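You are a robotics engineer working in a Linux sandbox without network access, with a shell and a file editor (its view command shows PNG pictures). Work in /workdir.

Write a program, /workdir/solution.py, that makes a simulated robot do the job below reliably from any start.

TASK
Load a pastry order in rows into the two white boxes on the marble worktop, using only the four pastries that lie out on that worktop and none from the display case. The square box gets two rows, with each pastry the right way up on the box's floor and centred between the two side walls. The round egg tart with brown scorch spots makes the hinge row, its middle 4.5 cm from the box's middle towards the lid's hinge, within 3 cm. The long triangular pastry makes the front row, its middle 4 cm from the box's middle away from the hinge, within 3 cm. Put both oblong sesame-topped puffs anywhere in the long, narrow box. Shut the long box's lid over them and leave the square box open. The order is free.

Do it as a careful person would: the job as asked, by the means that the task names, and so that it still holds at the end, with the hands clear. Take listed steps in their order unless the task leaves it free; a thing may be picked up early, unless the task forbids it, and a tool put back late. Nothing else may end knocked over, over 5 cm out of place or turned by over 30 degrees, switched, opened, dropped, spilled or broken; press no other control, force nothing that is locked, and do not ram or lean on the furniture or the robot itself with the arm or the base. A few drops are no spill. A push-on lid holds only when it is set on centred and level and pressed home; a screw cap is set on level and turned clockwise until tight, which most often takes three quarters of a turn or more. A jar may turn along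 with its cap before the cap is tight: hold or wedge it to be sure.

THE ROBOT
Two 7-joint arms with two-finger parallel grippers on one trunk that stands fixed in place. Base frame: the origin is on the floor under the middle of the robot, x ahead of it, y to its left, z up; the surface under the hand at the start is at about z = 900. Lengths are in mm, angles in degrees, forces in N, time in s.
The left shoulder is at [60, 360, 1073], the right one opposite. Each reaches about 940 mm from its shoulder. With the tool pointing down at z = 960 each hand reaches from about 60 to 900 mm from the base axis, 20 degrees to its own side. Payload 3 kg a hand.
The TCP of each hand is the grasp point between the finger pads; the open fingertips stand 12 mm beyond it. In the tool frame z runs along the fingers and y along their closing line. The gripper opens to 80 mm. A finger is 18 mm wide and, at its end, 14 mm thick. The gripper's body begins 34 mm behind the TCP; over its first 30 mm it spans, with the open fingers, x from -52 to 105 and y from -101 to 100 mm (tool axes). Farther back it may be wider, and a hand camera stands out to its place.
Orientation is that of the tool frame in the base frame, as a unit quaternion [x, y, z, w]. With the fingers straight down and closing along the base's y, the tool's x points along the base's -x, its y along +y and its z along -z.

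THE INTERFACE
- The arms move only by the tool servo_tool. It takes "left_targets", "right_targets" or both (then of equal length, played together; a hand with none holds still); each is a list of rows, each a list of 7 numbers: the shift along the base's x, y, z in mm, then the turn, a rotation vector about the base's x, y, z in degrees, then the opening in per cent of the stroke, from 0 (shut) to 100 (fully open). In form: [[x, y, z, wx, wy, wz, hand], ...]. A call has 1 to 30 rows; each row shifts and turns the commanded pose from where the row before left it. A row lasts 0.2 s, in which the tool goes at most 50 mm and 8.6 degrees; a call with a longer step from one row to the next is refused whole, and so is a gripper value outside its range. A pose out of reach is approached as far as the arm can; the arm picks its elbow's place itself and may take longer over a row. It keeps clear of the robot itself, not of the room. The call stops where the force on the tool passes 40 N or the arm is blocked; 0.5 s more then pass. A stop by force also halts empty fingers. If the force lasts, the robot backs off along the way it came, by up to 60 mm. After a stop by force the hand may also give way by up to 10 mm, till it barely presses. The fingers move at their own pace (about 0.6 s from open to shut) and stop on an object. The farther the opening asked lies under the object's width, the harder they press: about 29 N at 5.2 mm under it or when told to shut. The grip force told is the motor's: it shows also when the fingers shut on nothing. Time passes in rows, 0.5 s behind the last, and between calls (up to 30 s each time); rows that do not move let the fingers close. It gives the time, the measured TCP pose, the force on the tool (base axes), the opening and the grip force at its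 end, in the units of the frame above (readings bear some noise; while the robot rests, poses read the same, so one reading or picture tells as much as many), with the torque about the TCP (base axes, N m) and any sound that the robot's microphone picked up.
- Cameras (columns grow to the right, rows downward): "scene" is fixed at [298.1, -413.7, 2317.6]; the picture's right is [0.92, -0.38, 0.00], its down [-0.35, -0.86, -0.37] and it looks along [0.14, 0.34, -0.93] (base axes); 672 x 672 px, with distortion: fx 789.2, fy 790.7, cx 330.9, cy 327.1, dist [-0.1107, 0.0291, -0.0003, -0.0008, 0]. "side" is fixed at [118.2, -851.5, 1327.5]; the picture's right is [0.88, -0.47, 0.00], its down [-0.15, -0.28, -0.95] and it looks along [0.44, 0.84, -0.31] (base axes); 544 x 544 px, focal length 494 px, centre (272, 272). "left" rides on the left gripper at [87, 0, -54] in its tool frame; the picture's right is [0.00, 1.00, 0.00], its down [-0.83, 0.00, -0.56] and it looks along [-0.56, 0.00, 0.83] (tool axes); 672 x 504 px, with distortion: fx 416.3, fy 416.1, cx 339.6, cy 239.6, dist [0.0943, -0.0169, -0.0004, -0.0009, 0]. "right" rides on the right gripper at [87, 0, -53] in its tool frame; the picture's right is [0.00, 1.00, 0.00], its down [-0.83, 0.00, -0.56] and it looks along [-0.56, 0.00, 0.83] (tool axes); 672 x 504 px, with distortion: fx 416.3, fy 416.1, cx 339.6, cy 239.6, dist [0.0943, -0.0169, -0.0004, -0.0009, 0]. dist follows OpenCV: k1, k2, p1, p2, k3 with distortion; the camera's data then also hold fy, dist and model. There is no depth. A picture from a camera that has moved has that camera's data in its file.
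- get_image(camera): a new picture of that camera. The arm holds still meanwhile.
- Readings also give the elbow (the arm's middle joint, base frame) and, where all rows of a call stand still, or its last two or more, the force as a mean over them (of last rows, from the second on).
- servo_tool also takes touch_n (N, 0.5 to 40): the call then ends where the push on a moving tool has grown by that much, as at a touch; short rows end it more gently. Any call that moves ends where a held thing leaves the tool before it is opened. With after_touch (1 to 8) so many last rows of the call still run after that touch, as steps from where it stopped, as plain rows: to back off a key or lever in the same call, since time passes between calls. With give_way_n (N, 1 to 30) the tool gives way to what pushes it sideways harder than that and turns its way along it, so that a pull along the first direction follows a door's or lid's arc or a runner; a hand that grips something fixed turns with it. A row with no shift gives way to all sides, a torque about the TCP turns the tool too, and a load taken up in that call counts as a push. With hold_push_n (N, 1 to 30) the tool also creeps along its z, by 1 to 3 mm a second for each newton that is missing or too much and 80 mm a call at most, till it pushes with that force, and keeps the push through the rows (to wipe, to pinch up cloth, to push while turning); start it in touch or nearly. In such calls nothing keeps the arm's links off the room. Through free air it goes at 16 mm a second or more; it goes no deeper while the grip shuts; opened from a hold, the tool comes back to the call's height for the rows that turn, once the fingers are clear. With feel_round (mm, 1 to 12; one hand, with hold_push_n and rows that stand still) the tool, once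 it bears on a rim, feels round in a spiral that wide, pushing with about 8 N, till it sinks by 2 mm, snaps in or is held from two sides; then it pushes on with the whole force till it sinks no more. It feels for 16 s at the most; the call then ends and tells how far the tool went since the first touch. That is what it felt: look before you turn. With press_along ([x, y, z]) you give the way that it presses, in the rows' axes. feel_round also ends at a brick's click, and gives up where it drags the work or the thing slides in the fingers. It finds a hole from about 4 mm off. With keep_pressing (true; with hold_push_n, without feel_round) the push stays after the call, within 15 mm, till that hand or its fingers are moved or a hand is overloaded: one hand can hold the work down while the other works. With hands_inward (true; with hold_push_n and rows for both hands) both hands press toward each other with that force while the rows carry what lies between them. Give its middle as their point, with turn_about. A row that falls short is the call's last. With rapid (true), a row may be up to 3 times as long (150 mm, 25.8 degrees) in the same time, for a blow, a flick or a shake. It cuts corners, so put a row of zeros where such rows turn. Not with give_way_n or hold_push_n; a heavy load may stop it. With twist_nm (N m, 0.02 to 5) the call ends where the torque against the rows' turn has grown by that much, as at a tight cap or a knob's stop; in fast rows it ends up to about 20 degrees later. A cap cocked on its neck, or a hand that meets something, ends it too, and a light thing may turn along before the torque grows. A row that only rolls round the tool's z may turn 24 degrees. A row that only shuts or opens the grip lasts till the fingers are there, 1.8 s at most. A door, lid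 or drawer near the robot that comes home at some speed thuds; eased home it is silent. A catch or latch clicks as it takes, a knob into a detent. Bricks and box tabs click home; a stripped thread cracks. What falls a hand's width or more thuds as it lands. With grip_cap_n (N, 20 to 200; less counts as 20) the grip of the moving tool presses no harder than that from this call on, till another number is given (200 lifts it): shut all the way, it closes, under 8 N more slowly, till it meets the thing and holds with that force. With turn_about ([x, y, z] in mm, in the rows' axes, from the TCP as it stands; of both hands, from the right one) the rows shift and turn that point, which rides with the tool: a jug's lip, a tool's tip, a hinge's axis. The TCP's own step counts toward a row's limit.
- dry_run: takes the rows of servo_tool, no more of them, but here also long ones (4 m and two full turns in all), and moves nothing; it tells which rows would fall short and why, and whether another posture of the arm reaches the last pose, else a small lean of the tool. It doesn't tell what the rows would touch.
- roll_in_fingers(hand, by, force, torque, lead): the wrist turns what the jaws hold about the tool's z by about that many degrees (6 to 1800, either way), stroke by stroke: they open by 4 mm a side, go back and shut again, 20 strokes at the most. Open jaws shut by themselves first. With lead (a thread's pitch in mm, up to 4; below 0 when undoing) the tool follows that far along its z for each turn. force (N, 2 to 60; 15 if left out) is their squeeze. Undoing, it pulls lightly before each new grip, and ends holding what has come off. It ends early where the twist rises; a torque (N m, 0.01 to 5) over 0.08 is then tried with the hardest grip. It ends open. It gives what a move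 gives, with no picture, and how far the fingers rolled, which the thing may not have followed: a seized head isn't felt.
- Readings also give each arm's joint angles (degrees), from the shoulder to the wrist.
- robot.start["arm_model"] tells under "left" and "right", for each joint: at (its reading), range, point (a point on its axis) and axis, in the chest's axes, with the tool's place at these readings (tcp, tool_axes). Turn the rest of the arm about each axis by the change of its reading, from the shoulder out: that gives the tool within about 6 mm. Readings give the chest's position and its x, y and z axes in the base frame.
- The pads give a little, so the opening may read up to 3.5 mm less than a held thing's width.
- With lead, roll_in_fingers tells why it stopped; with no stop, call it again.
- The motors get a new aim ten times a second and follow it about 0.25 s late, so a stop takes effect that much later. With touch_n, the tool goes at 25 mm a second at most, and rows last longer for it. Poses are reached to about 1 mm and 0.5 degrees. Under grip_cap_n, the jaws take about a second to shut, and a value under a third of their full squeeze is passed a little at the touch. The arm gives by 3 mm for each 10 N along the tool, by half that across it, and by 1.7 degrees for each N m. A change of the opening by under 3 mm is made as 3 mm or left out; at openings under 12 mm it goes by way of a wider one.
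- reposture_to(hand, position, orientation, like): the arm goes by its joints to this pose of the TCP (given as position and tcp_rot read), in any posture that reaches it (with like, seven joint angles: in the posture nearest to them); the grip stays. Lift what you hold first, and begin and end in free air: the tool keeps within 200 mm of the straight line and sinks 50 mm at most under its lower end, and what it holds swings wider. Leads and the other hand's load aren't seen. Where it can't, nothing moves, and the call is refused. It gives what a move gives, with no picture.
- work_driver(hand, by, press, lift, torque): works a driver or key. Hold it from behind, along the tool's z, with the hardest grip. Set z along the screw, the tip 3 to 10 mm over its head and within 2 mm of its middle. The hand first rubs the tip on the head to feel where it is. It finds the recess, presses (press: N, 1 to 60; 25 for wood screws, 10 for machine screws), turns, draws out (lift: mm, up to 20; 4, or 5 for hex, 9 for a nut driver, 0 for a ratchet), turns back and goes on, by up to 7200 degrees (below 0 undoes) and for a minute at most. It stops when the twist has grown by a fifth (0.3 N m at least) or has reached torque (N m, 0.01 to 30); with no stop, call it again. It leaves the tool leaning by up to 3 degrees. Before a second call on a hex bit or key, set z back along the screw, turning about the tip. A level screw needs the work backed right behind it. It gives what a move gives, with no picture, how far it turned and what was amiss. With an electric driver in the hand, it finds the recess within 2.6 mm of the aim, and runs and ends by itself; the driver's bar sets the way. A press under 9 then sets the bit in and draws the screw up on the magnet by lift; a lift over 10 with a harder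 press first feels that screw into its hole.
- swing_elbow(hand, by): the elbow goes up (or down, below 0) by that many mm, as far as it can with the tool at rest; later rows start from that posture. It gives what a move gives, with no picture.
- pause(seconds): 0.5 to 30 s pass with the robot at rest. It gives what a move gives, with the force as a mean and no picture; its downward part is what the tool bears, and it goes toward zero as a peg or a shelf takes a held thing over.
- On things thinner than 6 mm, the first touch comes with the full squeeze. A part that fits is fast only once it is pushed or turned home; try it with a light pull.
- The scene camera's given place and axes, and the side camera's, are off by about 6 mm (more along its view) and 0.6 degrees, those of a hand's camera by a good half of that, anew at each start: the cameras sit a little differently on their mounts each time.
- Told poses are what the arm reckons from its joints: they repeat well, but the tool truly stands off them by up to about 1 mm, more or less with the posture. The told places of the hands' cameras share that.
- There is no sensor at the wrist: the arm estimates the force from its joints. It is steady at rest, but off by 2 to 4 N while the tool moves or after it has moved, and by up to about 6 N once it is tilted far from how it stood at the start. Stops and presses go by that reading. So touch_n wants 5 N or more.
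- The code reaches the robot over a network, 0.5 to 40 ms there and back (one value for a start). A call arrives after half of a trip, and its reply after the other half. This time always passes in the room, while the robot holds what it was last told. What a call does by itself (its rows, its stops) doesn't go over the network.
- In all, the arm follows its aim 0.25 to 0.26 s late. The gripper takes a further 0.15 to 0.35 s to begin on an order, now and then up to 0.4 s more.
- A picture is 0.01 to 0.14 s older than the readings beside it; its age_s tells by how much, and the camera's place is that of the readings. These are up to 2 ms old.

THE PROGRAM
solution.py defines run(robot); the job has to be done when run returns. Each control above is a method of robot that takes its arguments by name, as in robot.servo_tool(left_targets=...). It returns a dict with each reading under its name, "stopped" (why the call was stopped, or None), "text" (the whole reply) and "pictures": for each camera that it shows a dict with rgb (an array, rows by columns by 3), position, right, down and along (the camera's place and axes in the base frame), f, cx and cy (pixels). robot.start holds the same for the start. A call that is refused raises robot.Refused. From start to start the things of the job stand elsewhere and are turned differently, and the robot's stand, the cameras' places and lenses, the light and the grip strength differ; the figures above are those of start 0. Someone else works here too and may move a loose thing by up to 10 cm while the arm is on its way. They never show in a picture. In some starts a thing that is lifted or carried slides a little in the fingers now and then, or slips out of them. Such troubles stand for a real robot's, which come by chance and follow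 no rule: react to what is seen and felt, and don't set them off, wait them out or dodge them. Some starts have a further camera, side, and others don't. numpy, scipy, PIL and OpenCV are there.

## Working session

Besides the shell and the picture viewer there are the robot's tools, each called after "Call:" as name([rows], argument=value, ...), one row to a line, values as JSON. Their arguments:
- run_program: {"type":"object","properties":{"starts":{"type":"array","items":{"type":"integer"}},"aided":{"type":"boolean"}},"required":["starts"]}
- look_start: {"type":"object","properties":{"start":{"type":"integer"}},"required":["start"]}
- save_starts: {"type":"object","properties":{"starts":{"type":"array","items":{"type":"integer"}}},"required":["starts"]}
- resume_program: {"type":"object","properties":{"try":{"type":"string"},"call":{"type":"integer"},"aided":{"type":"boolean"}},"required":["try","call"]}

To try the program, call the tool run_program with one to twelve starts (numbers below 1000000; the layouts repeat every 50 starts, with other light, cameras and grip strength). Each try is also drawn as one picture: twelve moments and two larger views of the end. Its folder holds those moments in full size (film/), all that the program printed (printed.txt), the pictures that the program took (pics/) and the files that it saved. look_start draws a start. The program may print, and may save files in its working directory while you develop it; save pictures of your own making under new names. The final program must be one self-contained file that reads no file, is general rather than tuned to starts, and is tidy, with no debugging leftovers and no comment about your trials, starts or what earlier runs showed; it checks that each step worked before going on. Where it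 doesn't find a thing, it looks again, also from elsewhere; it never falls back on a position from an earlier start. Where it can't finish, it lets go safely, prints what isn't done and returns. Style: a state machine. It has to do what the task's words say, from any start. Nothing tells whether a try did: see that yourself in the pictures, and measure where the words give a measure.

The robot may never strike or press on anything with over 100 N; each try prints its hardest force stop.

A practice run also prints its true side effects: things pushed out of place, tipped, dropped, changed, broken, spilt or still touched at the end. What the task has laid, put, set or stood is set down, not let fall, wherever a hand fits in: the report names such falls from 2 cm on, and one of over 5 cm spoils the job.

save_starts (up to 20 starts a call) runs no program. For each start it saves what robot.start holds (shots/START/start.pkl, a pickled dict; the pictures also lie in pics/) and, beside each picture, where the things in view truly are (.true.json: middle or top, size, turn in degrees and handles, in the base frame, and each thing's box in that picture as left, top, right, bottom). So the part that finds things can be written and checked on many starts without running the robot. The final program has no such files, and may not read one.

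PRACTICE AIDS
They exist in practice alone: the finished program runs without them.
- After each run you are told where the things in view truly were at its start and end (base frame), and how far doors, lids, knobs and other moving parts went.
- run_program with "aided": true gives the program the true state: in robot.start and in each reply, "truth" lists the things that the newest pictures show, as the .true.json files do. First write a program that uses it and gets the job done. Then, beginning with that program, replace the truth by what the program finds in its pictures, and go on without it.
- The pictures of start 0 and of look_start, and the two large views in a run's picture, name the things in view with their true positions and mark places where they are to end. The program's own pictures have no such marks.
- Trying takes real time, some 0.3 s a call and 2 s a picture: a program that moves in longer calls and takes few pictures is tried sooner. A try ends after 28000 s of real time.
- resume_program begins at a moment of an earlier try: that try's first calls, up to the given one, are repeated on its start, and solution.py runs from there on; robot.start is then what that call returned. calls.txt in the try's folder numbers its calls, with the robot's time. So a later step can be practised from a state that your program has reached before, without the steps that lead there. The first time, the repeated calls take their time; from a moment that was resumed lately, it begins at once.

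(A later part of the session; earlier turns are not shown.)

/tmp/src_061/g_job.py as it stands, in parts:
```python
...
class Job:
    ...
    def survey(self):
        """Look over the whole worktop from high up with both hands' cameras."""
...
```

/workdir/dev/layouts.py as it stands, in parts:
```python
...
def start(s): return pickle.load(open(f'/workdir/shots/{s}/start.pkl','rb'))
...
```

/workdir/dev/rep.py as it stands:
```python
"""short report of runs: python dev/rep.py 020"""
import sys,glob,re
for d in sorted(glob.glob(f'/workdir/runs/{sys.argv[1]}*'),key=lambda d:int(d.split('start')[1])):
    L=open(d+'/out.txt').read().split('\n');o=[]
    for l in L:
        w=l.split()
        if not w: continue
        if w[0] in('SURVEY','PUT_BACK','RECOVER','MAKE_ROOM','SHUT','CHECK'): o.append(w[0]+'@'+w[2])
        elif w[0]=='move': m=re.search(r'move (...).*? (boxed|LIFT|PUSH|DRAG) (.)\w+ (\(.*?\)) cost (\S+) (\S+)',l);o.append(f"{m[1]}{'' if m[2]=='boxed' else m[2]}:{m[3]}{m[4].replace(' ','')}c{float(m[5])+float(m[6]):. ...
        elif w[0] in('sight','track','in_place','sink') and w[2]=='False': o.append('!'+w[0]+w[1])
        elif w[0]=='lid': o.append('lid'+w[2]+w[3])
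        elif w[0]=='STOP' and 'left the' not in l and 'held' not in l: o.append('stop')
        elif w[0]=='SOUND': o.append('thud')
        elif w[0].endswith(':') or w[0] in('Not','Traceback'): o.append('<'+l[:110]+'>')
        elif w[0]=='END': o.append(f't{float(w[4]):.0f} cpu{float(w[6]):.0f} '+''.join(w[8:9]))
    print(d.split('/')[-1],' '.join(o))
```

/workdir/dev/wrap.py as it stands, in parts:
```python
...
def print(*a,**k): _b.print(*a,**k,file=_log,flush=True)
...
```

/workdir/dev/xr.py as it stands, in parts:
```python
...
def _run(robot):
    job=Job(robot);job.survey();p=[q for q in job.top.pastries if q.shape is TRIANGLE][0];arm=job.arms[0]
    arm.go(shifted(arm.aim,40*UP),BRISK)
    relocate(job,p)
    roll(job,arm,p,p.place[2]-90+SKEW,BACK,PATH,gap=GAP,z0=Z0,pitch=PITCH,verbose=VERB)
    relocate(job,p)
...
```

```bash
cd /workdir; python3 - <<'P'
s=open('dev/xr.py').read()
s=s.replace("    job=Job(robot);job.survey();","""    T=robot.get_image(camera='scene')['truth']+robot.get_image(camera='left')['truth']
    T=list({t['name']:t for t in T if t['name'] in('curry puff','portuguese egg tart')}.values())
    robot.start['truth']=T+[dict(name='four-tart box',centre=[600,154,925],yaw=92),dict(name='long puff box',centre=[638,-216,925],yaw=34)];print('X',T)
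    job=Job(robot);job.top.long.lid=0;job.survey();""")
open('dev/xr.py','w').write(s)
P
dev/mk "$(cat dev/xr.py)
PATH=[(6,0),(26,18),(46,32),(63,38),(80,44),(98,48),(116,52),(135,53),(155,53)]"; grep -h "^X" runs/03[6789]_start12/out.txt | cut -c1-130 | tail -60
```

```text
undefined {'tocsr', 'trouble', 'col'} unused set() long []
built
X 6 0 None [533. 359. -86. 919. 167.] [-1.2 -1.5  0. ]
X 20 18 None [540. 359. -84. 923. 150.] [-0.5 -1.1 -0.4]
X 39 34 None [551. 359. -84. 927. 127.] [-2.  -1.4 -0.4]
X 55 43 None [563. 358. -83. 929. 119.] [-0.3 -1.4  1.4]
X 70 48 None [578. 358. -83. 929. 120.] [-1.3 -0.8  1. ]
X 85 50 None [593. 359. -84. 929. 120.] [-1.  -1.1  0.1]
X 100 50 None [607. 361. -84. 929. 120.] [-2.7 -1.8  1.8]
X 115 50 None [623. 362. -86. 929. 120.] [-1.  -1.4  0.6]
X 6 0 stopped in row 3 (left hand):  [711. 519. 149. 915.   0.] [-1.2 -2.   2.4]
X 20 14 None [697. 519. 152. 915.   0.] [ 0.5 -0.4  0. ]
X 39 30 None [683. 519. 155. 915.   0.] [ 0.  -0.9  0.4]
X 55 40 None [682. 519. 155. 915.   0.] [ 0.8 -1.9  1. ]
X 70 46 None [682. 519. 155. 915.   0.] [ 1.4 -2.2 -0.1]
X 85 50 None [682. 519. 155. 915.   0.] [0.4 0.  0.1]
X 100 50 None [682. 519. 155. 915.   0.] [ 0.8 -2.1  1.2]
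X 6 0 None [682. 519. 155. 915.   0.] [-0.4 -1.2  0.3]
X 9 12 None [684. 519. 155. 915.   0.] [-0.9 -2.   0.6]
X 16 26 None [690. 520. 156. 915.   0.] [-1.3 -0.5  0.1]
X 28 42 None [690. 520. 156. 915.   0.] [-0.4 -0.5 -0.1]
X 45 55 None [690. 520. 156. 915.   0.] [-1.2 -2.2  0.8]
X 70 63 None [690. 520. 156. 915.   0.] [-1.5 -1.2  1.2]
X 90 62 None [690. 520. 156. 915.   0.] [-0.8 -2.7 -0.5]
X 110 55 None [690. 520. 156. 915.   0.] [ 0.1 -2.1  0.3]
X 130 45 None [690. 520. 156. 915.   0.] [-0.8 -1.1  0.5]
X clear [ 8.   8.  21.  30.  30.  30.  30.  30.  30.  30.  30.  30.  30.  30.  23.6]
X (-66, 8) None [542. 339. -70. 926. 130.] [0.2 0.3 5. ]
X (-64, 21) None [541. 338. -70. 926. 130.] [-1.8 -2.1  0.3]
X (-59, 33) None [541. 338. -70. 926. 130.] [-2.3 -1.2  1. ]
X (-52, 45) None [541. 338. -70. 926. 130.] [-1.3 -2.1 -0.1]
X (-43, 57) None [541. 338. -70. 926. 130.] [-1.9 -2.5  0.8]
X (-33, 68) None [541. 338. -70. 926. 130.] [-1.4 -1.3  1.3]
X (-20, 79) None [541. 338. -70. 926. 130.] [-1.5 -1.1  1.4]
X (-5, 87) None [541. 338. -70. 926. 130.] [-2.8 -1.2  0.8]
X (11, 92) None [541. 338. -70. 926. 130.] [-1.1 -2.1  1.2]
X (28, 94) None [541. 338. -70. 926. 130.] [-2.  -1.6  1.4]
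X (46, 94) None [541. 338. -70. 926. 130.] [-0.9 -1.2  1.8]
X (64, 94) None [541. 338. -70. 926. 130.] [-1.3 -0.4  1.5]
X (81, 92) None [541. 338. -70. 926. 130.] [-3.4 -2.8  3.1]
X (100, 88) None [541. 338. -70. 926. 130.] [-1.9 -1.5  1.7]
X clear [10.  10.  10.  10.  21.  30.  30.  30.  30.  30.  30.  30.  30.  30.  30.  30.  23.6]
X (-90, 10) None [533. 359. -86. 919. 167.] [-1.  -1.3  2.2]
X (-75, 10) None [530. 347. -81. 919. 167.] [-1.3 -0.8  2.5]
X (-66, 10) None [528. 339. -78. 919. 167.] [-1.7 -0.9  1.5]
X (-64, 21) None [527. 337. -77. 919. 170.] [-1.7 -1.9  1.3]
X (-59, 33) None [528. 339. -76. 919. 167.] [-3.1 -0.2  1.5]
X (-52, 45) None [528. 339. -76. 919. 167.] [-1.7 -1.2 -0.4]
X (-43, 57) None [528. 339. -76. 919. 167.] [-2.6 -2.1  2. ]
X (-33, 68) None [528. 339. -76. 919. 167.] [-2.2 -1.5  1.4]
X (-20, 79) None [528. 339. -76. 919. 167.] [-1.9 -1.3  1.1]
X (-5, 87) None [528. 339. -76. 919. 167.] [-1.8 -1.1  1.5]
X (11, 92) None [528. 339. -76. 919. 167.] [-1.4 -2.3  1.2]
X (28, 94) None [528. 339. -76. 919. 167.] [-1.2 -0.9  0.5]
X (46, 94) None [528. 339. -76. 919. 167.] [-2.3 -0.7  2.6]
X (64, 94) None [528. 339. -76. 919. 167.] [-2.  -1.2  2.2]
X (81, 92) None [528. 339. -76. 919. 167.] [-1.6 -2.6  1.8]
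X (100, 88) None [528. 339. -76. 919. 167.] [-1.8 -1.   1.4]
```

Call:
resume_program(try="034_start12", call=342, aided=true)

```text
start 12: the program ran to its end; ended at 513 s after 68 calls; force stops 0; side effects: curry puff tipped; picture: runs/065_start12/film.png
truly, at the start (base frame, mm): portuguese egg tart middle [711.0, 519.0, 915.0], turned 149.0 degrees; four-tart box top [600.0, 154.0, 901.0], turned 92.0 degrees; curry puff middle [517.0, 401.0, 918.0], turned -91.0 degrees; sesame pork puff middle [492.0, -27.0, 919.0], turned -76.0 degrees; sesame pork puff middle [463.0, -183.0, 919.0], turned -6.0 degrees; long puff box lid middle [606.0, -168.0, 1008.0], turned to 98.0 degrees (shut 0.0, open 115.0); four-tart box lid middle [469.0, 149.0, 1038.0], turned to 115.0 degrees (shut 0.0, open 115.0); long puff box middle [638.0, -216.0, 926.0], turned 34.0 degrees; tongs middle [597.0, -373.0, 915.0], turned -1.0 degrees; four-tart box middle [600.0, 154.0, 925.0], turned 92.0 degrees
truly, at the end (base frame, mm): portuguese egg tart middle [711.0, 519.0, 915.0], turned 149.0 degrees; four-tart box top [608.0, 147.0, 901.0], turned 94.0 degrees; curry puff middle [651.0, 380.0, 926.0], turned -109.0 degrees; long puff box lid middle [641.0, -219.0, 952.0], turned to -0.0 degrees (shut 0.0, open 115.0); four-tart box middle [608.0, 147.0, 925.0], turned 94.0 degrees; four-tart box lid middle [484.0, 139.0, 1041.0], turned to 110.6 degrees (shut 0.0, open 115.0); tea bag sachet middle [709.0, 657.0, 910.0], turned -91.0 degrees; tea bag sachet middle [784.0, 656.0, 910.0], turned -89.0 degrees; tea bag sachet middle [710.0, 737.0, 910.0], turned -92.0 degrees; wooden tea box middle [748.0, 737.0, 930.0], turned -91.0 degrees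; tea bag sachet middle [785.0, 736.0, 910.0], turned -90.0 degrees
truly, parts that move: long puff box lid turns from 0 (shut) to 115 (open) degrees: 98 at the start, -0 to 98 on the way, -0 at the end; four-tart box lid turns from 0 (shut) to 115 (open) degrees: 115 at the start, 110.6 to 115 on the way, 110.6 at the end
```

```bash
cd /workdir && grep -h "^X" runs/065_start12/out.txt | cut -c1-130 | tail -12
```

```text
X [{'name': 'portuguese egg tart', 'centre': [711.0, 519.0, 915.0], 'size': [72.0, 72.0, 31.0], 'yaw': 149.0, 'tilt': 0, 'foot_top
X seen [ 530.2  355.2 -256.8] True [533. 359. -86. 919. 167.]
X 6 0 None [533. 359. -86. 919. 167.] [-1.4 -1.5  1.6]
X 26 18 None [549. 359. -86. 926. 133.] [-1.  -2.1 -0.6]
X 46 32 None [554. 360. -86. 927. 124.] [ 0.  -1.7 -0.5]
X 63 38 None [568. 361. -87. 929. 120.] [-1.4 -2.4  0.9]
X 80 44 None [584. 365. -89. 929. 118.] [-1.1 -2.3  0.5]
X 98 48 None [601. 368. -91. 929. 120.] [-1.3 -2.1  0.5]
X 116 52 None [618. 371. -96. 929. 120.] [-1.2 -2.5  1. ]
X 135 53 None [ 635.  375. -101.  928.  121.] [-0.9 -2.5 -0.1]
X 155 53 None [ 655.  379. -109.  928.  121.] [-2.  -1.3  1.1]
X seen [ 651.   380.  -256.8] True [ 651.  380. -109.  926.  130.]
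```

```bash
cd /workdir; dev/mk ''
```

```text
undefined {'tocsr', 'col', 'trouble'} unused set() long []
built
```

Call:
run_program(starts=[133,137,139,150,151,152,153,154,155,156,157,158], aided=true)

```text
start 133: the program ran to its end; ended at 617 s after 473 calls; force stops 0; side effects: none; picture: runs/066_start133/film.png
truly, at the start (base frame, mm): portuguese egg tart middle [639.0, 479.0, 915.0], turned -128.0 degrees; four-tart box top [568.0, 79.0, 901.0], turned 105.0 degrees; curry puff middle [416.0, 370.0, 918.0], turned -89.0 degrees; sesame pork puff middle [415.0, -228.0, 919.0], turned 36.0 degrees; long puff box top [598.0, -208.0, 901.0], turned -24.0 degrees; sesame pork puff middle [471.0, -434.0, 919.0], turned 16.0 degrees; long puff box lid middle [622.0, -155.0, 1008.0], turned to 98.0 degrees (shut 0.0, open 115.0); long puff box middle [598.0, -208.0, 926.0], turned -24.0 degrees; four-tart box lid middle [442.0, 45.0, 1038.0], turned to 115.0 degrees (shut 0.0, open 115.0); four-tart box middle [568.0, 79.0, 925.0], turned 105.0 degrees; tongs middle [557.0, -543.0, 915.0], turned 1.0 degrees
truly, at the end (base frame, mm): portuguese egg tart middle [525.0, 66.0, 919.0], turned 94.0 degrees; four-tart box top [568.0, 79.0, 901.0], turned 105.0 degrees; curry puff middle [603.0, 90.0, 922.0], turned -75.0 degrees; sesame pork puff middle [629.0, -223.0, 923.0], turned 66.0 degrees; sesame pork puff middle [564.0, -193.0, 923.0], turned 65.0 degrees; long puff box lid middle [596.0, -213.0, 952.0], turned to -0.0 degrees (shut 0.0, open 115.0)
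truly, parts that move: long puff box lid turns from 0 (shut) to 115 (open) degrees: 98 at the start, -0 to 98 on the way, -0 at the end; four-tart box lid turns from 0 (shut) to 115 (open) degrees: 115 at the start, 115 to 115 on the way, 115 at the end

start 137: the program ran to its end; ended at 665 s after 539 calls; force stops 0; side effects: none; picture: runs/066_start137/film.png
truly, at the start (base frame, mm): portuguese egg tart middle [722.0, 478.0, 915.0], turned -100.0 degrees; four-tart box top [717.0, 172.0, 901.0], turned 105.0 degrees; curry puff middle [532.0, 285.0, 918.0], turned -93.0 degrees; sesame pork puff middle [472.0, 39.0, 919.0], turned -121.0 degrees; long puff box top [730.0, -42.0, 901.0], turned -30.0 degrees; sesame pork puff middle [465.0, -228.0, 919.0], turned 2.0 degrees; long puff box lid middle [759.0, 8.0, 1008.0], turned to 98.0 degrees (shut 0.0, open 115.0); four-tart box lid middle [591.0, 137.0, 1038.0], turned to 115.0 degrees (shut 0.0, open 115.0); long puff box middle [730.0, -42.0, 926.0], turned -30.0 degrees; four-tart box middle [717.0, 172.0, 925.0], turned 105.0 degrees; tongs middle [660.0, -425.0, 915.0], turned -3.0 degrees
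truly, at the end (base frame, mm): portuguese egg tart middle [675.0, 158.0, 919.0], turned 130.0 degrees; four-tart box top [717.0, 172.0, 901.0], turned 105.0 degrees; curry puff middle [754.0, 177.0, 922.0], turned -78.0 degrees; sesame pork puff middle [765.0, -59.0, 923.0], turned -119.0 degrees; sesame pork puff middle [699.0, -24.0, 923.0], turned 59.0 degrees; long puff box lid middle [728.0, -46.0, 952.0], turned to -0.0 degrees (shut 0.0, open 115.0)
truly, parts that move: long puff box lid turns from 0 (shut) to 115 (open) degrees: 98 at the start, -0 to 98 on the way, -0 at the end; four-tart box lid turns from 0 (shut) to 115 (open) degrees: 115 at the start, 115 to 115 on the way, 115 at the end

start 139: the program ran to its end; ended at 645 s after 483 calls; force stops 0; side effects: none; picture: runs/066_start139/film.png
truly, at the start (base frame, mm): portuguese egg tart middle [460.0, 416.0, 915.0], turned -92.0 degrees; four-tart box top [587.0, 133.0, 901.0], turned -177.0 degrees; curry puff middle [588.0, 536.0, 918.0], turned -96.0 degrees; sesame pork puff middle [379.0, -100.0, 919.0], turned -115.0 degrees; long puff box top [642.0, -165.0, 901.0], turned -161.0 degrees; sesame pork puff middle [440.0, -359.0, 919.0], turned 74.0 degrees; long puff box lid middle [661.0, -220.0, 1008.0], turned to 98.0 degrees (shut 0.0, open 115.0); four-tart box lid middle [593.0, 2.0, 1038.0], turned to 115.0 degrees (shut 0.0, open 115.0); four-tart box middle [587.0, 133.0, 925.0], turned -177.0 degrees; long puff box middle [642.0, -165.0, 926.0], turned -161.0 degrees; tongs middle [570.0, -489.0, 915.0], turned -6.0 degrees
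truly, at the end (base frame, mm): portuguese egg tart middle [588.0, 87.0, 919.0], turned -145.0 degrees; four-tart box top [587.0, 133.0, 901.0], turned -177.0 degrees; curry puff middle [586.0, 173.0, 922.0], turned 3.0 degrees; sesame pork puff middle [674.0, -157.0, 923.0], turned 110.0 degrees; sesame pork puff middle [605.0, -175.0, 923.0], turned -73.0 degrees; long puff box lid middle [641.0, -160.0, 952.0], turned to -0.0 degrees (shut 0.0, open 115.0)
truly, parts that move: long puff box lid turns from 0 (shut) to 115 (open) degrees: 98 at the start, -0 to 98 on the way, -0 at the end; four-tart box lid turns from 0 (shut) to 115 (open) degrees: 115 at the start, 115 to 115 on the way, 115 at the end

start 150: the program ran to its end; ended at 646 s after 493 calls; force stops 0; side effects: none; picture: runs/066_start150/film.png
truly, at the start (base frame, mm): portuguese egg tart middle [656.0, 321.0, 915.0], turned -117.0 degrees; four-tart box top [636.0, 88.0, 901.0], turned -86.0 degrees; curry puff middle [471.0, 408.0, 918.0], turned -86.0 degrees; sesame pork puff middle [664.0, -48.0, 919.0], turned -162.0 degrees; long puff box top [705.0, -308.0, 901.0], turned -86.0 degrees; sesame pork puff middle [474.0, -285.0, 919.0], turned -87.0 degrees; long puff box lid middle [762.0, -304.0, 1008.0], turned to 98.0 degrees (shut 0.0, open 115.0); four-tart box lid middle [767.0, 97.0, 1038.0], turned to 115.0 degrees (shut 0.0, open 115.0); long puff box middle [705.0, -308.0, 926.0], turned -86.0 degrees; four-tart box middle [636.0, 88.0, 925.0], turned -86.0 degrees; tongs middle [676.0, -536.0, 915.0], turned 4.0 degrees
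truly, at the end (base frame, mm): portuguese egg tart middle [681.0, 92.0, 919.0], turned -63.0 degrees; four-tart box top [636.0, 88.0, 901.0], turned -86.0 degrees; curry puff middle [599.0, 80.0, 922.0], turned -82.0 degrees; sesame pork puff middle [705.0, -273.0, 923.0], turned -177.0 degrees; sesame pork puff middle [708.0, -344.0, 923.0], turned -180.0 degrees; long puff box lid middle [700.0, -308.0, 952.0], turned to -0.0 degrees (shut 0.0, open 115.0)
truly, parts that move: long puff box lid turns from 0 (shut) to 115 (open) degrees: 98 at the start, -0 to 98 on the way, -0 at the end; four-tart box lid turns from 0 (shut) to 115 (open) degrees: 115 at the start, 115 to 115 on the way, 115 at the end

start 151: the program ran to its end; ended at 690 s after 536 calls; force stops 0; side effects: none; picture: runs/066_start151/film.png
truly, at the start (base frame, mm): portuguese egg tart middle [656.0, 402.0, 915.0], turned -17.0 degrees; four-tart box top [580.0, 166.0, 901.0], turned 53.0 degrees; curry puff middle [542.0, 428.0, 918.0], turned -89.0 degrees; sesame pork puff middle [436.0, -43.0, 919.0], turned 50.0 degrees; long puff box top [640.0, -162.0, 901.0], turned 104.0 degrees; sesame pork puff middle [423.0, -236.0, 919.0], turned -42.0 degrees; long puff box lid middle [584.0, -176.0, 1008.0], turned to 98.0 degrees (shut 0.0, open 115.0); four-tart box lid middle [476.0, 245.0, 1038.0], turned to 115.0 degrees (shut 0.0, open 115.0); long puff box middle [640.0, -162.0, 926.0], turned 104.0 degrees; tongs middle [579.0, -360.0, 915.0], turned 1.0 degrees; four-tart box middle [580.0, 166.0, 925.0], turned 53.0 degrees
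truly, at the end (base frame, mm): portuguese egg tart middle [543.0, 193.0, 919.0], turned -131.0 degrees; four-tart box top [580.0, 166.0, 901.0], turned 53.0 degrees; curry puff middle [611.0, 140.0, 922.0], turned -127.0 degrees; sesame pork puff middle [650.0, -198.0, 923.0], turned -165.0 degrees; long puff box top [640.0, -162.0, 901.0], turned 104.0 degrees; sesame pork puff middle [632.0, -127.0, 923.0], turned -168.0 degrees; long puff box lid middle [645.0, -161.0, 952.0], turned to -0.0 degrees (shut 0.0, open 115.0)
truly, parts that move: long puff box lid turns from 0 (shut) to 115 (open) degrees: 98 at the start, -0 to 98 on the way, -0 at the end; four-tart box lid turns from 0 (shut) to 115 (open) degrees: 115 at the start, 115 to 115 on the way, 115 at the end

start 152: the program ran to its end; ended at 976 s after 699 calls; force stops 0; side effects: none; picture: runs/066_start152/film.png
truly, at the start (base frame, mm): portuguese egg tart middle [644.0, 502.0, 915.0], turned 82.0 degrees; four-tart box top [664.0, 340.0, 901.0], turned -176.0 degrees; curry puff middle [479.0, 437.0, 918.0], turned -88.0 degrees; sesame pork puff middle [489.0, 169.0, 919.0], turned 143.0 degrees; long puff box top [707.0, 51.0, 901.0], turned 120.0 degrees; sesame pork puff middle [554.0, -131.0, 919.0], turned -52.0 degrees; long puff box lid middle [657.0, 22.0, 1008.0], turned to 98.0 degrees (shut 0.0, open 115.0); four-tart box lid middle [674.0, 209.0, 1038.0], turned to 115.0 degrees (shut 0.0, open 115.0); long puff box middle [707.0, 51.0, 926.0], turned 120.0 degrees; four-tart box middle [664.0, 340.0, 925.0], turned -176.0 degrees; tongs middle [636.0, -287.0, 915.0], turned 2.0 degrees
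truly, at the end (base frame, mm): portuguese egg tart middle [664.0, 329.0, 919.0], turned 46.0 degrees; four-tart box top [660.0, 374.0, 901.0], turned -176.0 degrees; curry puff middle [659.0, 413.0, 922.0], turned 5.0 degrees; sesame pork puff middle [723.0, 19.0, 923.0], turned 30.0 degrees; sesame pork puff middle [687.0, 86.0, 923.0], turned -151.0 degrees; long puff box lid middle [711.0, 53.0, 952.0], turned to -0.0 degrees (shut 0.0, open 115.0)
truly, parts that move: long puff box lid turns from 0 (shut) to 115 (open) degrees: 98 at the start, -0 to 98 on the way, -0 at the end; four-tart box lid turns from 0 (shut) to 115 (open) degrees: 115 at the start, 115 to 115 on the way, 115 at the end

start 153: the program ran to its end; ended at 603 s after 470 calls; force stops 0; side effects: none; picture: runs/066_start153/film.png
truly, at the start (base frame, mm): portuguese egg tart middle [711.0, 570.0, 915.0], turned -173.0 degrees; four-tart box top [691.0, 407.0, 901.0], turned -90.0 degrees; curry puff middle [538.0, 551.0, 918.0], turned -89.0 degrees; sesame pork puff middle [469.0, 2.0, 919.0], turned 56.0 degrees; long puff box top [715.0, -79.0, 901.0], turned 72.0 degrees; sesame pork puff middle [610.0, -232.0, 919.0], turned -5.0 degrees; long puff box lid middle [660.0, -61.0, 1008.0], turned to 98.0 degrees (shut 0.0, open 115.0); four-tart box middle [691.0, 407.0, 925.0], turned -90.0 degrees; four-tart box lid middle [822.0, 406.0, 1038.0], turned to 115.0 degrees (shut 0.0, open 115.0); long puff box middle [715.0, -79.0, 926.0], turned 72.0 degrees
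truly, at the end (base frame, mm): portuguese egg tart middle [735.0, 406.0, 919.0], turned -111.0 degrees; four-tart box top [691.0, 407.0, 901.0], turned -90.0 degrees; curry puff middle [653.0, 401.0, 922.0], turned -86.0 degrees; sesame pork puff middle [727.0, -46.0, 923.0], turned 163.0 degrees; long puff box top [715.0, -79.0, 901.0], turned 72.0 degrees; sesame pork puff middle [704.0, -116.0, 923.0], turned 160.0 degrees; long puff box lid middle [720.0, -81.0, 952.0], turned to -0.0 degrees (shut 0.0, open 115.0)
truly, parts that move: long puff box lid turns from 0 (shut) to 115 (open) degrees: 98 at the start, -0 to 98 on the way, -0 at the end; four-tart box lid turns from 0 (shut) to 115 (open) degrees: 115 at the start, 115 to 115 on the way, 115 at the end

start 154: the program ran to its end; ended at 763 s after 584 calls; force stops 0; side effects: none; picture: runs/066_start154/film.png
truly, at the start (base frame, mm): portuguese egg tart middle [537.0, 525.0, 915.0], turned -122.0 degrees; four-tart box top [624.0, 257.0, 901.0], turned 87.0 degrees; curry puff middle [476.0, 307.0, 918.0], turned -93.0 degrees; sesame pork puff middle [595.0, 102.0, 919.0], turned 91.0 degrees; long puff box top [624.0, -159.0, 901.0], turned 179.0 degrees; sesame pork puff middle [438.0, 10.0, 919.0], turned 112.0 degrees; long puff box lid middle [623.0, -216.0, 1008.0], turned to 98.0 degrees (shut 0.0, open 115.0); four-tart box lid middle [493.0, 264.0, 1038.0], turned to 115.0 degrees (shut 0.0, open 115.0); long puff box middle [624.0, -159.0, 926.0], turned 179.0 degrees; tongs middle [588.0, -324.0, 915.0], turned -3.0 degrees; four-tart box middle [624.0, 257.0, 925.0], turned 87.0 degrees
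truly, at the end (base frame, mm): portuguese egg tart middle [579.0, 259.0, 919.0], turned 113.0 degrees; four-tart box top [624.0, 257.0, 901.0], turned 87.0 degrees; curry puff middle [661.0, 250.0, 922.0], turned -94.0 degrees; sesame pork puff middle [661.0, -162.0, 923.0], turned 86.0 degrees; sesame pork puff middle [587.0, -161.0, 923.0], turned 86.0 degrees; long puff box lid middle [624.0, -154.0, 952.0], turned to -0.0 degrees (shut 0.0, open 115.0)
truly, parts that move: long puff box lid turns from 0 (shut) to 115 (open) degrees: 98 at the start, -0 to 98 on the way, -0 at the end; four-tart box lid turns from 0 (shut) to 115 (open) degrees: 115 at the start, 115 to 115 on the way, 115 at the end

start 155: the program ran to its end; ended at 599 s after 464 calls; force stops 0; side effects: none; picture: runs/066_start155/film.png
truly, at the start (base frame, mm): portuguese egg tart middle [740.0, 377.0, 915.0], turned -92.0 degrees; four-tart box top [598.0, 235.0, 901.0], turned 76.0 degrees; curry puff middle [593.0, 563.0, 918.0], turned -97.0 degrees; sesame pork puff middle [523.0, -211.0, 919.0], turned 124.0 degrees; long puff box top [629.0, 14.0, 901.0], turned -176.0 degrees; sesame pork puff middle [634.0, -249.0, 919.0], turned -47.0 degrees; long puff box lid middle [633.0, -43.0, 1008.0], turned to 98.0 degrees (shut 0.0, open 115.0); four-tart box lid middle [471.0, 266.0, 1038.0], turned to 115.0 degrees (shut 0.0, open 115.0); long puff box middle [629.0, 14.0, 926.0], turned -176.0 degrees; four-tart box middle [598.0, 235.0, 925.0], turned 76.0 degrees; tongs middle [541.0, -348.0, 915.0], turned -7.0 degrees
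truly, at the end (base frame, mm): portuguese egg tart middle [555.0, 245.0, 919.0], turned 170.0 degrees; four-tart box top [598.0, 235.0, 901.0], turned 76.0 degrees; curry puff middle [636.0, 224.0, 922.0], turned -103.0 degrees; sesame pork puff middle [592.0, 9.0, 923.0], turned 94.0 degrees; sesame pork puff middle [666.0, 16.0, 923.0], turned -87.0 degrees; long puff box lid middle [629.0, 19.0, 952.0], turned to -0.0 degrees (shut 0.0, open 115.0)
truly, parts that move: long puff box lid turns from 0 (shut) to 115 (open) degrees: 98 at the start, -0 to 98 on the way, -0 at the end; four-tart box lid turns from 0 (shut) to 115 (open) degrees: 115 at the start, 115 to 115 on the way, 115 at the end

start 156: the program ran to its end; ended at 617 s after 488 calls; force stops 0; side effects: none; picture: runs/066_start156/film.png
truly, at the start (base frame, mm): portuguese egg tart middle [648.0, 611.0, 915.0], turned 147.0 degrees; four-tart box top [611.0, 399.0, 901.0], turned -87.0 degrees; curry puff middle [533.0, 590.0, 918.0], turned -87.0 degrees; sesame pork puff middle [532.0, 207.0, 919.0], turned -104.0 degrees; long puff box top [685.0, -93.0, 901.0], turned -20.0 degrees; sesame pork puff middle [552.0, -344.0, 919.0], turned -105.0 degrees; long puff box lid middle [705.0, -39.0, 1008.0], turned to 98.0 degrees (shut 0.0, open 115.0); long puff box middle [685.0, -93.0, 926.0], turned -20.0 degrees; four-tart box lid middle [741.0, 406.0, 1038.0], turned to 115.0 degrees (shut 0.0, open 115.0); tongs middle [649.0, -246.0, 915.0], turned 3.0 degrees; four-tart box middle [611.0, 399.0, 925.0], turned -87.0 degrees
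truly, at the end (base frame, mm): portuguese egg tart middle [655.0, 401.0, 919.0], turned 104.0 degrees; four-tart box top [611.0, 399.0, 901.0], turned -87.0 degrees; curry puff middle [573.0, 393.0, 922.0], turned -82.0 degrees; sesame pork puff middle [652.0, -79.0, 923.0], turned -109.0 degrees; sesame pork puff middle [722.0, -104.0, 923.0], turned -112.0 degrees; long puff box lid middle [684.0, -98.0, 952.0], turned to -0.0 degrees (shut 0.0, open 115.0)
truly, parts that move: long puff box lid turns from 0 (shut) to 115 (open) degrees: 98 at the start, -0 to 98 on the way, -0 at the end; four-tart box lid turns from 0 (shut) to 115 (open) degrees: 115 at the start, 115 to 115 on the way, 115 at the end

start 157: the program ran to its end; ended at 605 s after 475 calls; force stops 0; side effects: none; picture: runs/066_start157/film.png
truly, at the start (base frame, mm): portuguese egg tart middle [676.0, 324.0, 915.0], turned 170.0 degrees; four-tart box top [665.0, 105.0, 901.0], turned -112.0 degrees; curry puff middle [483.0, 437.0, 918.0], turned -92.0 degrees; sesame pork puff middle [462.0, -9.0, 919.0], turned -158.0 degrees; long puff box top [672.0, -258.0, 901.0], turned -92.0 degrees; sesame pork puff middle [546.0, -386.0, 919.0], turned 85.0 degrees; long puff box lid middle [729.0, -260.0, 1008.0], turned to 98.0 degrees (shut 0.0, open 115.0); four-tart box lid middle [786.0, 55.0, 1038.0], turned to 115.0 degrees (shut 0.0, open 115.0); long puff box middle [672.0, -258.0, 926.0], turned -92.0 degrees; four-tart box middle [665.0, 105.0, 925.0], turned -112.0 degrees; tongs middle [619.0, -482.0, 915.0], turned -2.0 degrees
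truly, at the end (base frame, mm): portuguese egg tart middle [708.0, 89.0, 919.0], turned -152.0 degrees; four-tart box top [665.0, 105.0, 901.0], turned -112.0 degrees; curry puff middle [629.0, 114.0, 922.0], turned -110.0 degrees; sesame pork puff middle [673.0, -294.0, 923.0], turned 178.0 degrees; sesame pork puff middle [672.0, -220.0, 923.0], turned -2.0 degrees; long puff box lid middle [667.0, -258.0, 952.0], turned to -0.0 degrees (shut 0.0, open 115.0)
truly, parts that move: long puff box lid turns from 0 (shut) to 115 (open) degrees: 98 at the start, -0 to 98 on the way, -0 at the end; four-tart box lid turns from 0 (shut) to 115 (open) degrees: 115 at the start, 115 to 115 on the way, 115 at the end

start 158: the program ran to its end; ended at 637 s after 493 calls; force stops 0; side effects: none; picture: runs/066_start158/film.png
truly, at the start (base frame, mm): portuguese egg tart middle [616.0, 612.0, 915.0], turned -100.0 degrees; four-tart box top [610.0, 386.0, 901.0], turned 83.0 degrees; curry puff middle [428.0, 460.0, 918.0], turned -84.0 degrees; sesame pork puff middle [508.0, -100.0, 919.0], turned -44.0 degrees; long puff box top [661.0, 152.0, 901.0], turned 22.0 degrees; sesame pork puff middle [658.0, -60.0, 919.0], turned 29.0 degrees; long puff box lid middle [640.0, 205.0, 1008.0], turned to 98.0 degrees (shut 0.0, open 115.0); four-tart box lid middle [480.0, 402.0, 1038.0], turned to 115.0 degrees (shut 0.0, open 115.0); four-tart box middle [610.0, 386.0, 925.0], turned 83.0 degrees; long puff box middle [661.0, 152.0, 926.0], turned 22.0 degrees; tongs middle [659.0, -210.0, 915.0], turned 6.0 degrees
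truly, at the end (base frame, mm): portuguese egg tart middle [566.0, 391.0, 919.0], turned 154.0 degrees; four-tart box top [610.0, 386.0, 901.0], turned 83.0 degrees; curry puff middle [649.0, 381.0, 922.0], turned -97.0 degrees; sesame pork puff middle [628.0, 140.0, 923.0], turned -68.0 degrees; sesame pork puff middle [699.0, 163.0, 923.0], turned 108.0 degrees; long puff box lid middle [663.0, 146.0, 952.0], turned to -0.0 degrees (shut 0.0, open 115.0); four-tart box lid middle [480.0, 402.0, 1038.0], turned to 115.0 degrees (shut 0.0, open 115.0)
truly, parts that move: long puff box lid turns from 0 (shut) to 115 (open) degrees: 98 at the start, -0 to 98 on the way, -0 at the end; four-tart box lid turns from 0 (shut) to 115 (open) degrees: 115 at the start, 115 to 115 on the way, 115 at the end
```

```bash
cd /workdir; python dev/rep.py 066
```

```text
066_start133 SURVEY@0 ses:r(-13,0)c8 ses:r(-13,0)c8 SHUT@239 thud lid0[-0.0] tri:r(-9,0)c9 triPUSH:r(-13,0)c14 egg:l(-18,0)c7 CHECK@455 t617 cpu87 290
066_start137 SURVEY@0 ses:r(-13,0)c8 ses:l(-18,0)c9 ses:r(-18,0)c11 SHUT@286 thud lid0[-0.0] tri:l(-18,0)c11 triPUSH:l(-13,0)c14 egg:l(-18,0)c7 CHECK@521 t665 cpu86 281
066_start139 SURVEY@0 ses:r(-13,0)c8 ses:r(-13,0)c8 ses:r(-13,-5)c16 SHUT@268 thud lid0[-0.0] tri:l(0,0)c6 triPUSH:l(0,0)c0 egg:l(-5,0)c2 CHECK@463 t645 cpu121 289
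066_start150 SURVEY@0 ses:r(-13,0)c8 sesDRAG:r(0,0)c3 ses:r(-13,0)c8 SHUT@272 thud lid0[-0.0] tri:l(0,0)c6 triPUSH:l(0,0)c0 egg:l(-5,0)c2 CHECK@472 t646 cpu110 281
066_start151 SURVEY@0 ses:l(-13,0)c8 ses:r(-13,0)c8 SHUT@263 thud lid1[-0.0] triLIFT:l(-25,0)c5 stop tri:l(0,0)c6 triPUSH:l(-9,0)c6 egg:l(-13,0)c5 CHECK@515 t690 cpu121 284
066_start152 SURVEY@0 ses:l(-13,0)c8 tri:l(0,0)c6 triPUSH:l(-9,0)c6 egg:l(-13,0)c5 MAKE_ROOM@331 ses:l(-13,0)c8 SHUT@429 <SHUT: the right hand did not get there: out of reach> RECOVER@488 SURVEY@501 SURVEY@587 CHECK@676 <Not done: 2 sesame puff not in its place.> <Not done: the long box's lid is not shut.> t976 cpu174 290
066_start153 SURVEY@0 ses:r(-13,0)c8 ses:r(-18,0)c11 SHUT@258 lid1[-0.0] tri:l(0,0)c6 triPUSH:l(0,0)c0 egg:l(-5,0)c2 CHECK@452 t603 cpu86 294
066_start154 SURVEY@0 ses:l(-13,0)c8 sesLIFT:r(0,0)c1 ses:l(-13,0)c8 ses:l(-18,0)c9 SHUT@310 thud lid2[-0.0] triDRAG:l(-33,0)c11 tri:l(-5,0)c7 triPUSH:l(-13,0)c13 egg:l(-13,0)c5 CHECK@567 t763 cpu119 274
066_start155 SURVEY@0 ses:l(-13,0)c8 ses:l(-13,0)c10 SHUT@253 thud lid1[-0.0] tri:l(0,0)c6 triPUSH:l(-9,0)c7 egg:l(-13,0)c5 CHECK@447 t599 cpu97 297
066_start156 SURVEY@0 ses:r(-13,0)c8 ses:r(-13,0)c8 SHUT@264 lid1[-0.0] tri:l(0,0)c6 triPUSH:l(0,0)c0 egg:l(-5,0)c2 CHECK@469 t616 cpu88 296
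066_start157 SURVEY@0 ses:r(-13,0)c8 ses:r(-13,0)c8 SHUT@247 thud lid1[-0.0] tri:l(0,0)c6 triPUSH:l(0,0)c0 egg:l(-5,0)c2 CHECK@456 t605 cpu86 292
066_start158 SURVEY@0 ses:r(-13,0)c8 ses:r(-18,5)c13 SHUT@234 thud lid1[-0.0] triDRAG:l(-13,0)c5 tri:l(0,0)c6 triPUSH:l(-9,0)c6 egg:l(-13,0)c5 CHECK@476 t637 cpu94 285
```

```bash
cd /workdir && dev/lg 066_start152 425 700 | head -70; dev/lg 066_start152 150 200 x | head -20
```

```text
 ~426 l [674, 76, 1092, -150, 25, 0] n 3 top 1092 off 0.6 0.2 4s gap 52.5 sq 0.0
 in_place #429 True 0.64 [ 0.4 -0.4 0. ] err [-0.1 0.1 -0.2] z 901 tilt 0
 sight #429 ses True 0.88 [686. 86. 209.1] err [-1. -0. 0.1] z 923 tilt 0
CHOOSE call 429 t=573
SHUT call 429 t=573
 ~434 l [635, 34, 1100, -45, 25, 0] n 4 top 1100 off 0.3 0.3 7s gap 80.0 sq 0.1
 ~438 l [635, 34, 1100, 8, 25, 0] n 3 top 1100 off 0.2 0.4 5s gap 80.0 sq 0.1
 ~441 l [726, 74, 1064, 60, 25, 0] n 2 top 1082 off 0.5 0.1 4s gap 80.0 sq 0.0
 ~445 l [675, 34, 1100, 10, 18, 0] n 2 top 1100 off 0.5 0.1 4s gap 80.0 sq 0.1
 ~448 l [715, 109, 1116, -90, 5, 0] n 2 top 1116 off 0.5 0.1 5s gap 80.0 sq 0.0
 ~452 l [740, 55, 1064, -180, 5, 0] n 2 top 1090 off 0.6 0.2 5s gap 80.0 sq 0.1
 box #453 long box 0.50 [705.6 50.4 119.6] lid 98 changed [-0.2 0.3 -0.2] err [-0.4 0.4 -0.4] z 901 tilt 0 [98.0]
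 open #453 98
 ~455 l [740, 55, 1094, -180, 5, 0] n 1 top 1094 off 0.3 0.0 4s gap 80.0 sq 0.0
 ~459 l [580, 285, 1255, -124, 7, 0] n 3 top 1255 off 1.4 0.1 6s gap 80.0 sq 0.0
 ~465 l [350, 650, 1360, 45, 13, 0] n 5 top 1360 off 0.5 0.1 9s gap 80.0 sq 0.1
 ~472 r [631, 8, 1093, 30, 0, 0] n 6 top 1315 off 0.8 0.2 9s gap 80.0 sq 0.0
 >475 r [631, 8, 1048, 30, 0, 0] off 0.4 0.4 el 2 F [1.4 1.2 0.5] gap 33.5 sq 0.0
 >476 r [643, 15, 1050, 30, 0, 0] off 0.5 0.4 el 3 F [ 1.9 -2.6 -0.8] gap 33.5 sq 0.1
 >477 r [656, 22, 1051, 30, 0, 0] off 0.8 0.4 el 2 F [ 1.5 -1. 2.8] gap 33.5 sq 0.1
 >478 r [669, 30, 1050, 30, 0, 0] off 0.6 0.4 el 2 F [-0.5 -1.2 1.7] gap 33.5 sq 0.0
 >479 r [682, 37, 1045, 30, 0, 0] off 0.8 0.4 el 2 F [ 1.3 -0.5 0.8] gap 33.5 sq 0.1
 >480 r [694, 44, 1039, 30, 0, 0] off 1.0 0.4 el 2 F [-0.8 -2.9 -0.2] gap 33.5 sq 0.0
 >481 r [704, 50, 1030, 30, 0, 0] off 1.1 0.4 el 2 F [-0.5 0.1 1.3] gap 33.5 sq 0.1
 >482 r [714, 55, 1020, 30, 0, 0] off 1.6 0.4 el 2 F [ 0.9 -1.3 0.7] gap 33.5 sq 0.1
 >483 r [721, 59, 1008, 30, 0, 0] off 0.8 0.4 el 2 F [ 1.8 -0.3 1.5] gap 33.5 sq 0.0
 >484 r [727, 62, 994, 30, 0, 0] off 1.2 0.4 el 2 F [ 0.9 -1.9 1.4] gap 33.5 sq 0.0
 >485 r [730, 64, 979, 30, 0, 0] off 1.2 0.4 el 1 F [ 1.6 -1. 1. ] gap 33.5 sq 0.0
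 >486 r [732, 65, 964, 30, 0, 0] off 2.3 0.3 el 2 F [3.5 0. 3.8] gap 33.5 sq 0.1
 >487 r [731, 66, 1017, 30, 0, 0] off 17.9 0.1 el 19 F [ 1.5 -1.5 0.6] gap 33.5 sq 0.1
 >488 r [731, 66, 1017, 30, 0, 0] off 10.2 0.1 el 2 F [ 3.7 -0.3 0.1] gap 33.5 sq 0.0
SHUT: the right hand did not get there: out of reach
RECOVER call 488 t=652
 ~495 r [670, -60, 1100, -8, 7, 0] n 6 top 1100 off 0.6 0.1 7s gap 33.5 sq 0.0
 ~501 r [350, -650, 1360, -45, 13, 0] n 5 top 1360 off 1.0 0.2 8s gap 33.5 sq 0.0
SURVEY call 501 t=667
 found [('egg', [664.0, 329.0, 8.0]), ('tri', [661.0, 413.0, 4.0])] [array([661.4, 373.1, 184.1]), array([713.9, 50.6, 299.5])] 1646 [(array([ 3.1, -1.6, -3.1]), array([-
MEASURE call 553 t=747
 box #571 square box 0.48 [660.8 372.4 184.3] lid 115 changed [-0.6 -0.7 0.2] err [ 0.8 -1.6 0.3] z 901 tilt 0 [115.0]
 box #587 long box 0.12 [713.4 50.5 119.1] lid 98 changed [ -0.5 -0.1 -180.4] err [ 7.4 0.5 -0.9] z 901 tilt 0 [-0.0]
 found [('egg', [664.0, 329.0, -3.0]), ('tri', [660.0, 413.0, 4.0])] [array([660.8, 372.4, 184.3]), array([713.4, 50.5, 119.1])] 1585 [(array([ 3.1, -1.6, -3.1]), array([
SURVEY call 587 t=806
 found [('egg', [664.0, 329.0, 6.0]), ('tri', [661.0, 413.0, 4.0])] [array([661.3, 372.8, 184.1]), array([1032.4, 258.2, 90.8])] 1573 [(array([ 3.1, -1.6, -3.1]), array([
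MEASURE call 644 t=888
 box #662 square box 0.48 [661. 372.4 184.2] lid 115 changed [-0.3 -0.4 0. ] err [ 1. -1.6 0.2] z 901 tilt 0 [115.0]
 box #676 long box 0.14 [1024.4 58. 251.1] lid 98 changed [ -8. -200.2 160.3] err [318.4 8. 131.1] z 901 tilt 0 [-0.0]
 found [('egg', [664.0, 329.0, -2.0]), ('tri', [660.0, 413.0, 4.0])] [array([661. , 372.4, 184.2]), array([1024.4, 58. , 251.1])] 1581 [(array([ 3.1, -1.6, -3.1]), array(
CHOOSE call 676 t=939
CHECK call 676 t=939
 ~680 l [673, 380, 1103, -30, 25, 0] n 3 top 1140 off 0.5 0.2 13s gap 80.0 sq 0.1
 ~686 l [698, 410, 1098, -150, 5, 0] n 4 top 1102 off 0.2 0.2 7s gap 80.0 sq 0.1
 ~691 l [561, 388, 1073, 0, -15, 0] n 3 top 1085 off 0.3 0.1 7s gap 80.0 sq 0.0
 box #692 square box 0.50 [661.1 373.4 184.2] lid 115 changed [0.2 1. 0.1] err [ 1.1 -0.6 0.2] z 901 tilt 0 [115.0]
 sight #692 egg True 0.93 [664. 328.7 -1.5] err [-0. -0.3 0. ] z 919 tilt 0
 sight #692 tri True 0.86 [659.6 413.2 4.4] err [ 0.6 0.2 -0.6] z 922 tilt 0
FINISH call 692 t=966
 ~699 l [350, 650, 1360, 45, 13, 0] n 6 top 1360 off 1.2 0.3 9s gap 80.0 sq 0.1
Not done: 2 sesame puff not in its place.
Not done: the long box's lid is not shut.
END calls 699 t 975.9 cpu 173.899942818 MB 290
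 track #151 True 0.87 z 1005 tilt 1 err [-0.3 2.6 0.6] z 1004 tilt 0
 track #154 True 0.84 z 1005 tilt 1 err [0.5 2.4 0.7] z 1004 tilt 0
 track #158 True 0.77 z 1099 tilt 0 err [0.7 2.2 0.7] z 1099 tilt 0
 track #163 True 0.91 z 1100 tilt 0 err [0.1 2.4 0.3] z 1100 tilt 0
 track #166 True 0.82 z 1004 tilt 0 err [1.8 1.6 0.1] z 1004 tilt 0
SET_DOWN call 168 t=265
 track #169 True 0.78 z 1015 tilt 1 err [1.6 0.7 0.6] z 1014 tilt 0
 in_place #169 True 0.48 [ 0. -0.7 -0.2] err [-0.9 0. -0.1] z 901 tilt 0
 track #172 True 0.88 z 960 tilt 1 err [1.9 0.4 0.2] z 960 tilt 0
RELEASE call 174 t=272
LOCATE call 178 t=277
 in_place #185 True 0.58 [-0.6 -0.2 -0.3] err [-0.5 0.9 -0.4] z 901 tilt 0
 sight #185 ses True 0.77 [724.4 20.2 209.8] err [ 1.4 1.2 -0.2] z 923 tilt 0
CHOOSE call 185 t=284
 move triangular pastry boxed left (0, 0) cost 0.4 5.3 [477.9 437. 271.6] -> [663. 359.1 184.4] cpu 6
APPROACH call 185 t=284
 sight #195 tri True 0.84 [479. 437.1 271.6] err [ 0. 0.1 -0.4] z 918 tilt 0
 sight #197 tri True 0.86 [479. 436.8 271.6] err [ 0. -0.2 -0.4] z 918 tilt 0
GRIP call 198 t=305
```

```bash
cd /workdir && sed -n 484,496p runs/066_start152/calls.txt | tr '\n' ';'; cat > solution.py <<'E'
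import numpy as np
def run(robot):
    def show(r): print(r['time_s'],r['right_position'],r['right_joint angles'],r['right_elbow'],r['right_ft_force'],r['stopped'],[l for l in r['text'].split('\n') if not l.startswith(('left','right_','chest','time'))])
    show(robot.start)
    rows=[[0,0,50/3,0,0,0,34/80*100]]*3
    print(robot.dry_run(right_targets=rows)['text'][:600])
    show(robot.servo_tool(right_targets=rows))
    show(robot.pause(seconds=0.5))
    show(robot.pause(seconds=0.5))
E
```

```text
484 646.0 s servo_tool;485 647.2 s servo_tool;486 649.7 s servo_tool;487 650.9 s servo_tool;488 651.8 s servo_tool;489 653.3 s reposture_to;490 654.2 s reposture_to;491 655.2 s reposture_to;492 656.2 s reposture_to;493 657.2 s reposture_to;494 658.1 s reposture_to;495 659.2 s pause;496 661.4 s reposture_to;
```

Call:
resume_program(try="066_start152", call=486, aided=true)

```text
start 152: the program ran to its end; ended at 653 s after 4 calls; force stops 0; side effects: none; picture: runs/067_start152/film.png
truly, at the start (base frame, mm): portuguese egg tart middle [644.0, 502.0, 915.0], turned 82.0 degrees; four-tart box top [664.0, 340.0, 901.0], turned -176.0 degrees; curry puff middle [479.0, 437.0, 918.0], turned -88.0 degrees; sesame pork puff middle [489.0, 169.0, 919.0], turned 143.0 degrees; long puff box top [707.0, 51.0, 901.0], turned 120.0 degrees; sesame pork puff middle [554.0, -131.0, 919.0], turned -52.0 degrees; long puff box lid middle [657.0, 22.0, 1008.0], turned to 98.0 degrees (shut 0.0, open 115.0); four-tart box lid middle [674.0, 209.0, 1038.0], turned to 115.0 degrees (shut 0.0, open 115.0); long puff box middle [707.0, 51.0, 926.0], turned 120.0 degrees; four-tart box middle [664.0, 340.0, 925.0], turned -176.0 degrees; tongs middle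 [636.0, -287.0, 915.0], turned 2.0 degrees
truly, at the end (base frame, mm): portuguese egg tart middle [664.0, 329.0, 919.0], turned 46.0 degrees; four-tart box top [660.0, 374.0, 901.0], turned -176.0 degrees; curry puff middle [659.0, 413.0, 922.0], turned 5.0 degrees; sesame pork puff middle [723.0, 19.0, 923.0], turned 30.0 degrees; long puff box top [706.0, 50.0, 901.0], turned 120.0 degrees; sesame pork puff middle [687.0, 86.0, 923.0], turned -151.0 degrees; long puff box lid middle [711.0, 53.0, 952.0], turned to -0.0 degrees (shut 0.0, open 115.0); long puff box middle [706.0, 50.0, 926.0], turned 120.0 degrees; four-tart box lid middle [670.0, 243.0, 1038.0], turned to 115.0 degrees (shut 0.0, open 115.0); four-tart box middle [660.0, 374.0, 925.0], turned -176.0 degrees; deep steel pan middle [655.0, -89.0, 713.0], turned -88.0 degrees; tongs middle [636.0, -287.0, 915.0], turned 2.0 degrees; deep steel pan middle [644.0, 331.0, 713.0], turned -88.0 degrees
truly, parts that move: long puff box lid turns from 0 (shut) to 115 (open) degrees: 98 at the start, -0 to 98 on the way, -0 at the end; four-tart box lid turns from 0 (shut) to 115 (open) degrees: 115 at the start, 115 to 115 on the way, 115 at the end
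649.7 [731.1, 66.2, 966.5] [31.8, 60.4, 1.4, 39.4, -1.0, 80.5, 3.1] [327.0, -192.2, 1157.0] [3.5, 0.0, 3.8] None ["right joints allow a turn about the tool's z of: [120.0, -220.0]"]
right hand would fall short: row 3 (row 3: the arm is stretched; short by 17.0 mm and 0.0 degrees; no clear posture reaches the last pose from here; it does with the tool turned by [7.0, -13.0, 0.0] degrees about the base axes)
650.9 [730.3, 65.7, 998.5] [32.0, 65.8, 1.2, 24.7, -0.8, 89.7, 3.0] [332.0, -188.1, 1127.0] [2.3, -1.0, 1.1] None ['right hand out of reach, approached as far as the arm can: row 3 (row 3: the arm is stretched; short by 17.0 mm and 0.0 degrees)', "right joints allow a turn about the tool's z of: [120.0, -210.0]"]
651.9 [730.3, 65.6, 998.7] [32.0, 65.8, 1.2, 24.8, -0.8, 89.7, 3.0] [332.0, -188.1, 1127.0] [2.2, -1.0, 0.9] None []
653.0 [730.3, 65.6, 998.6] [32.0, 65.8, 1.2, 24.8, -0.8, 89.7, 3.0] [332.0, -188.1, 1127.0] [2.2, -1.0, 1.1] None []
```

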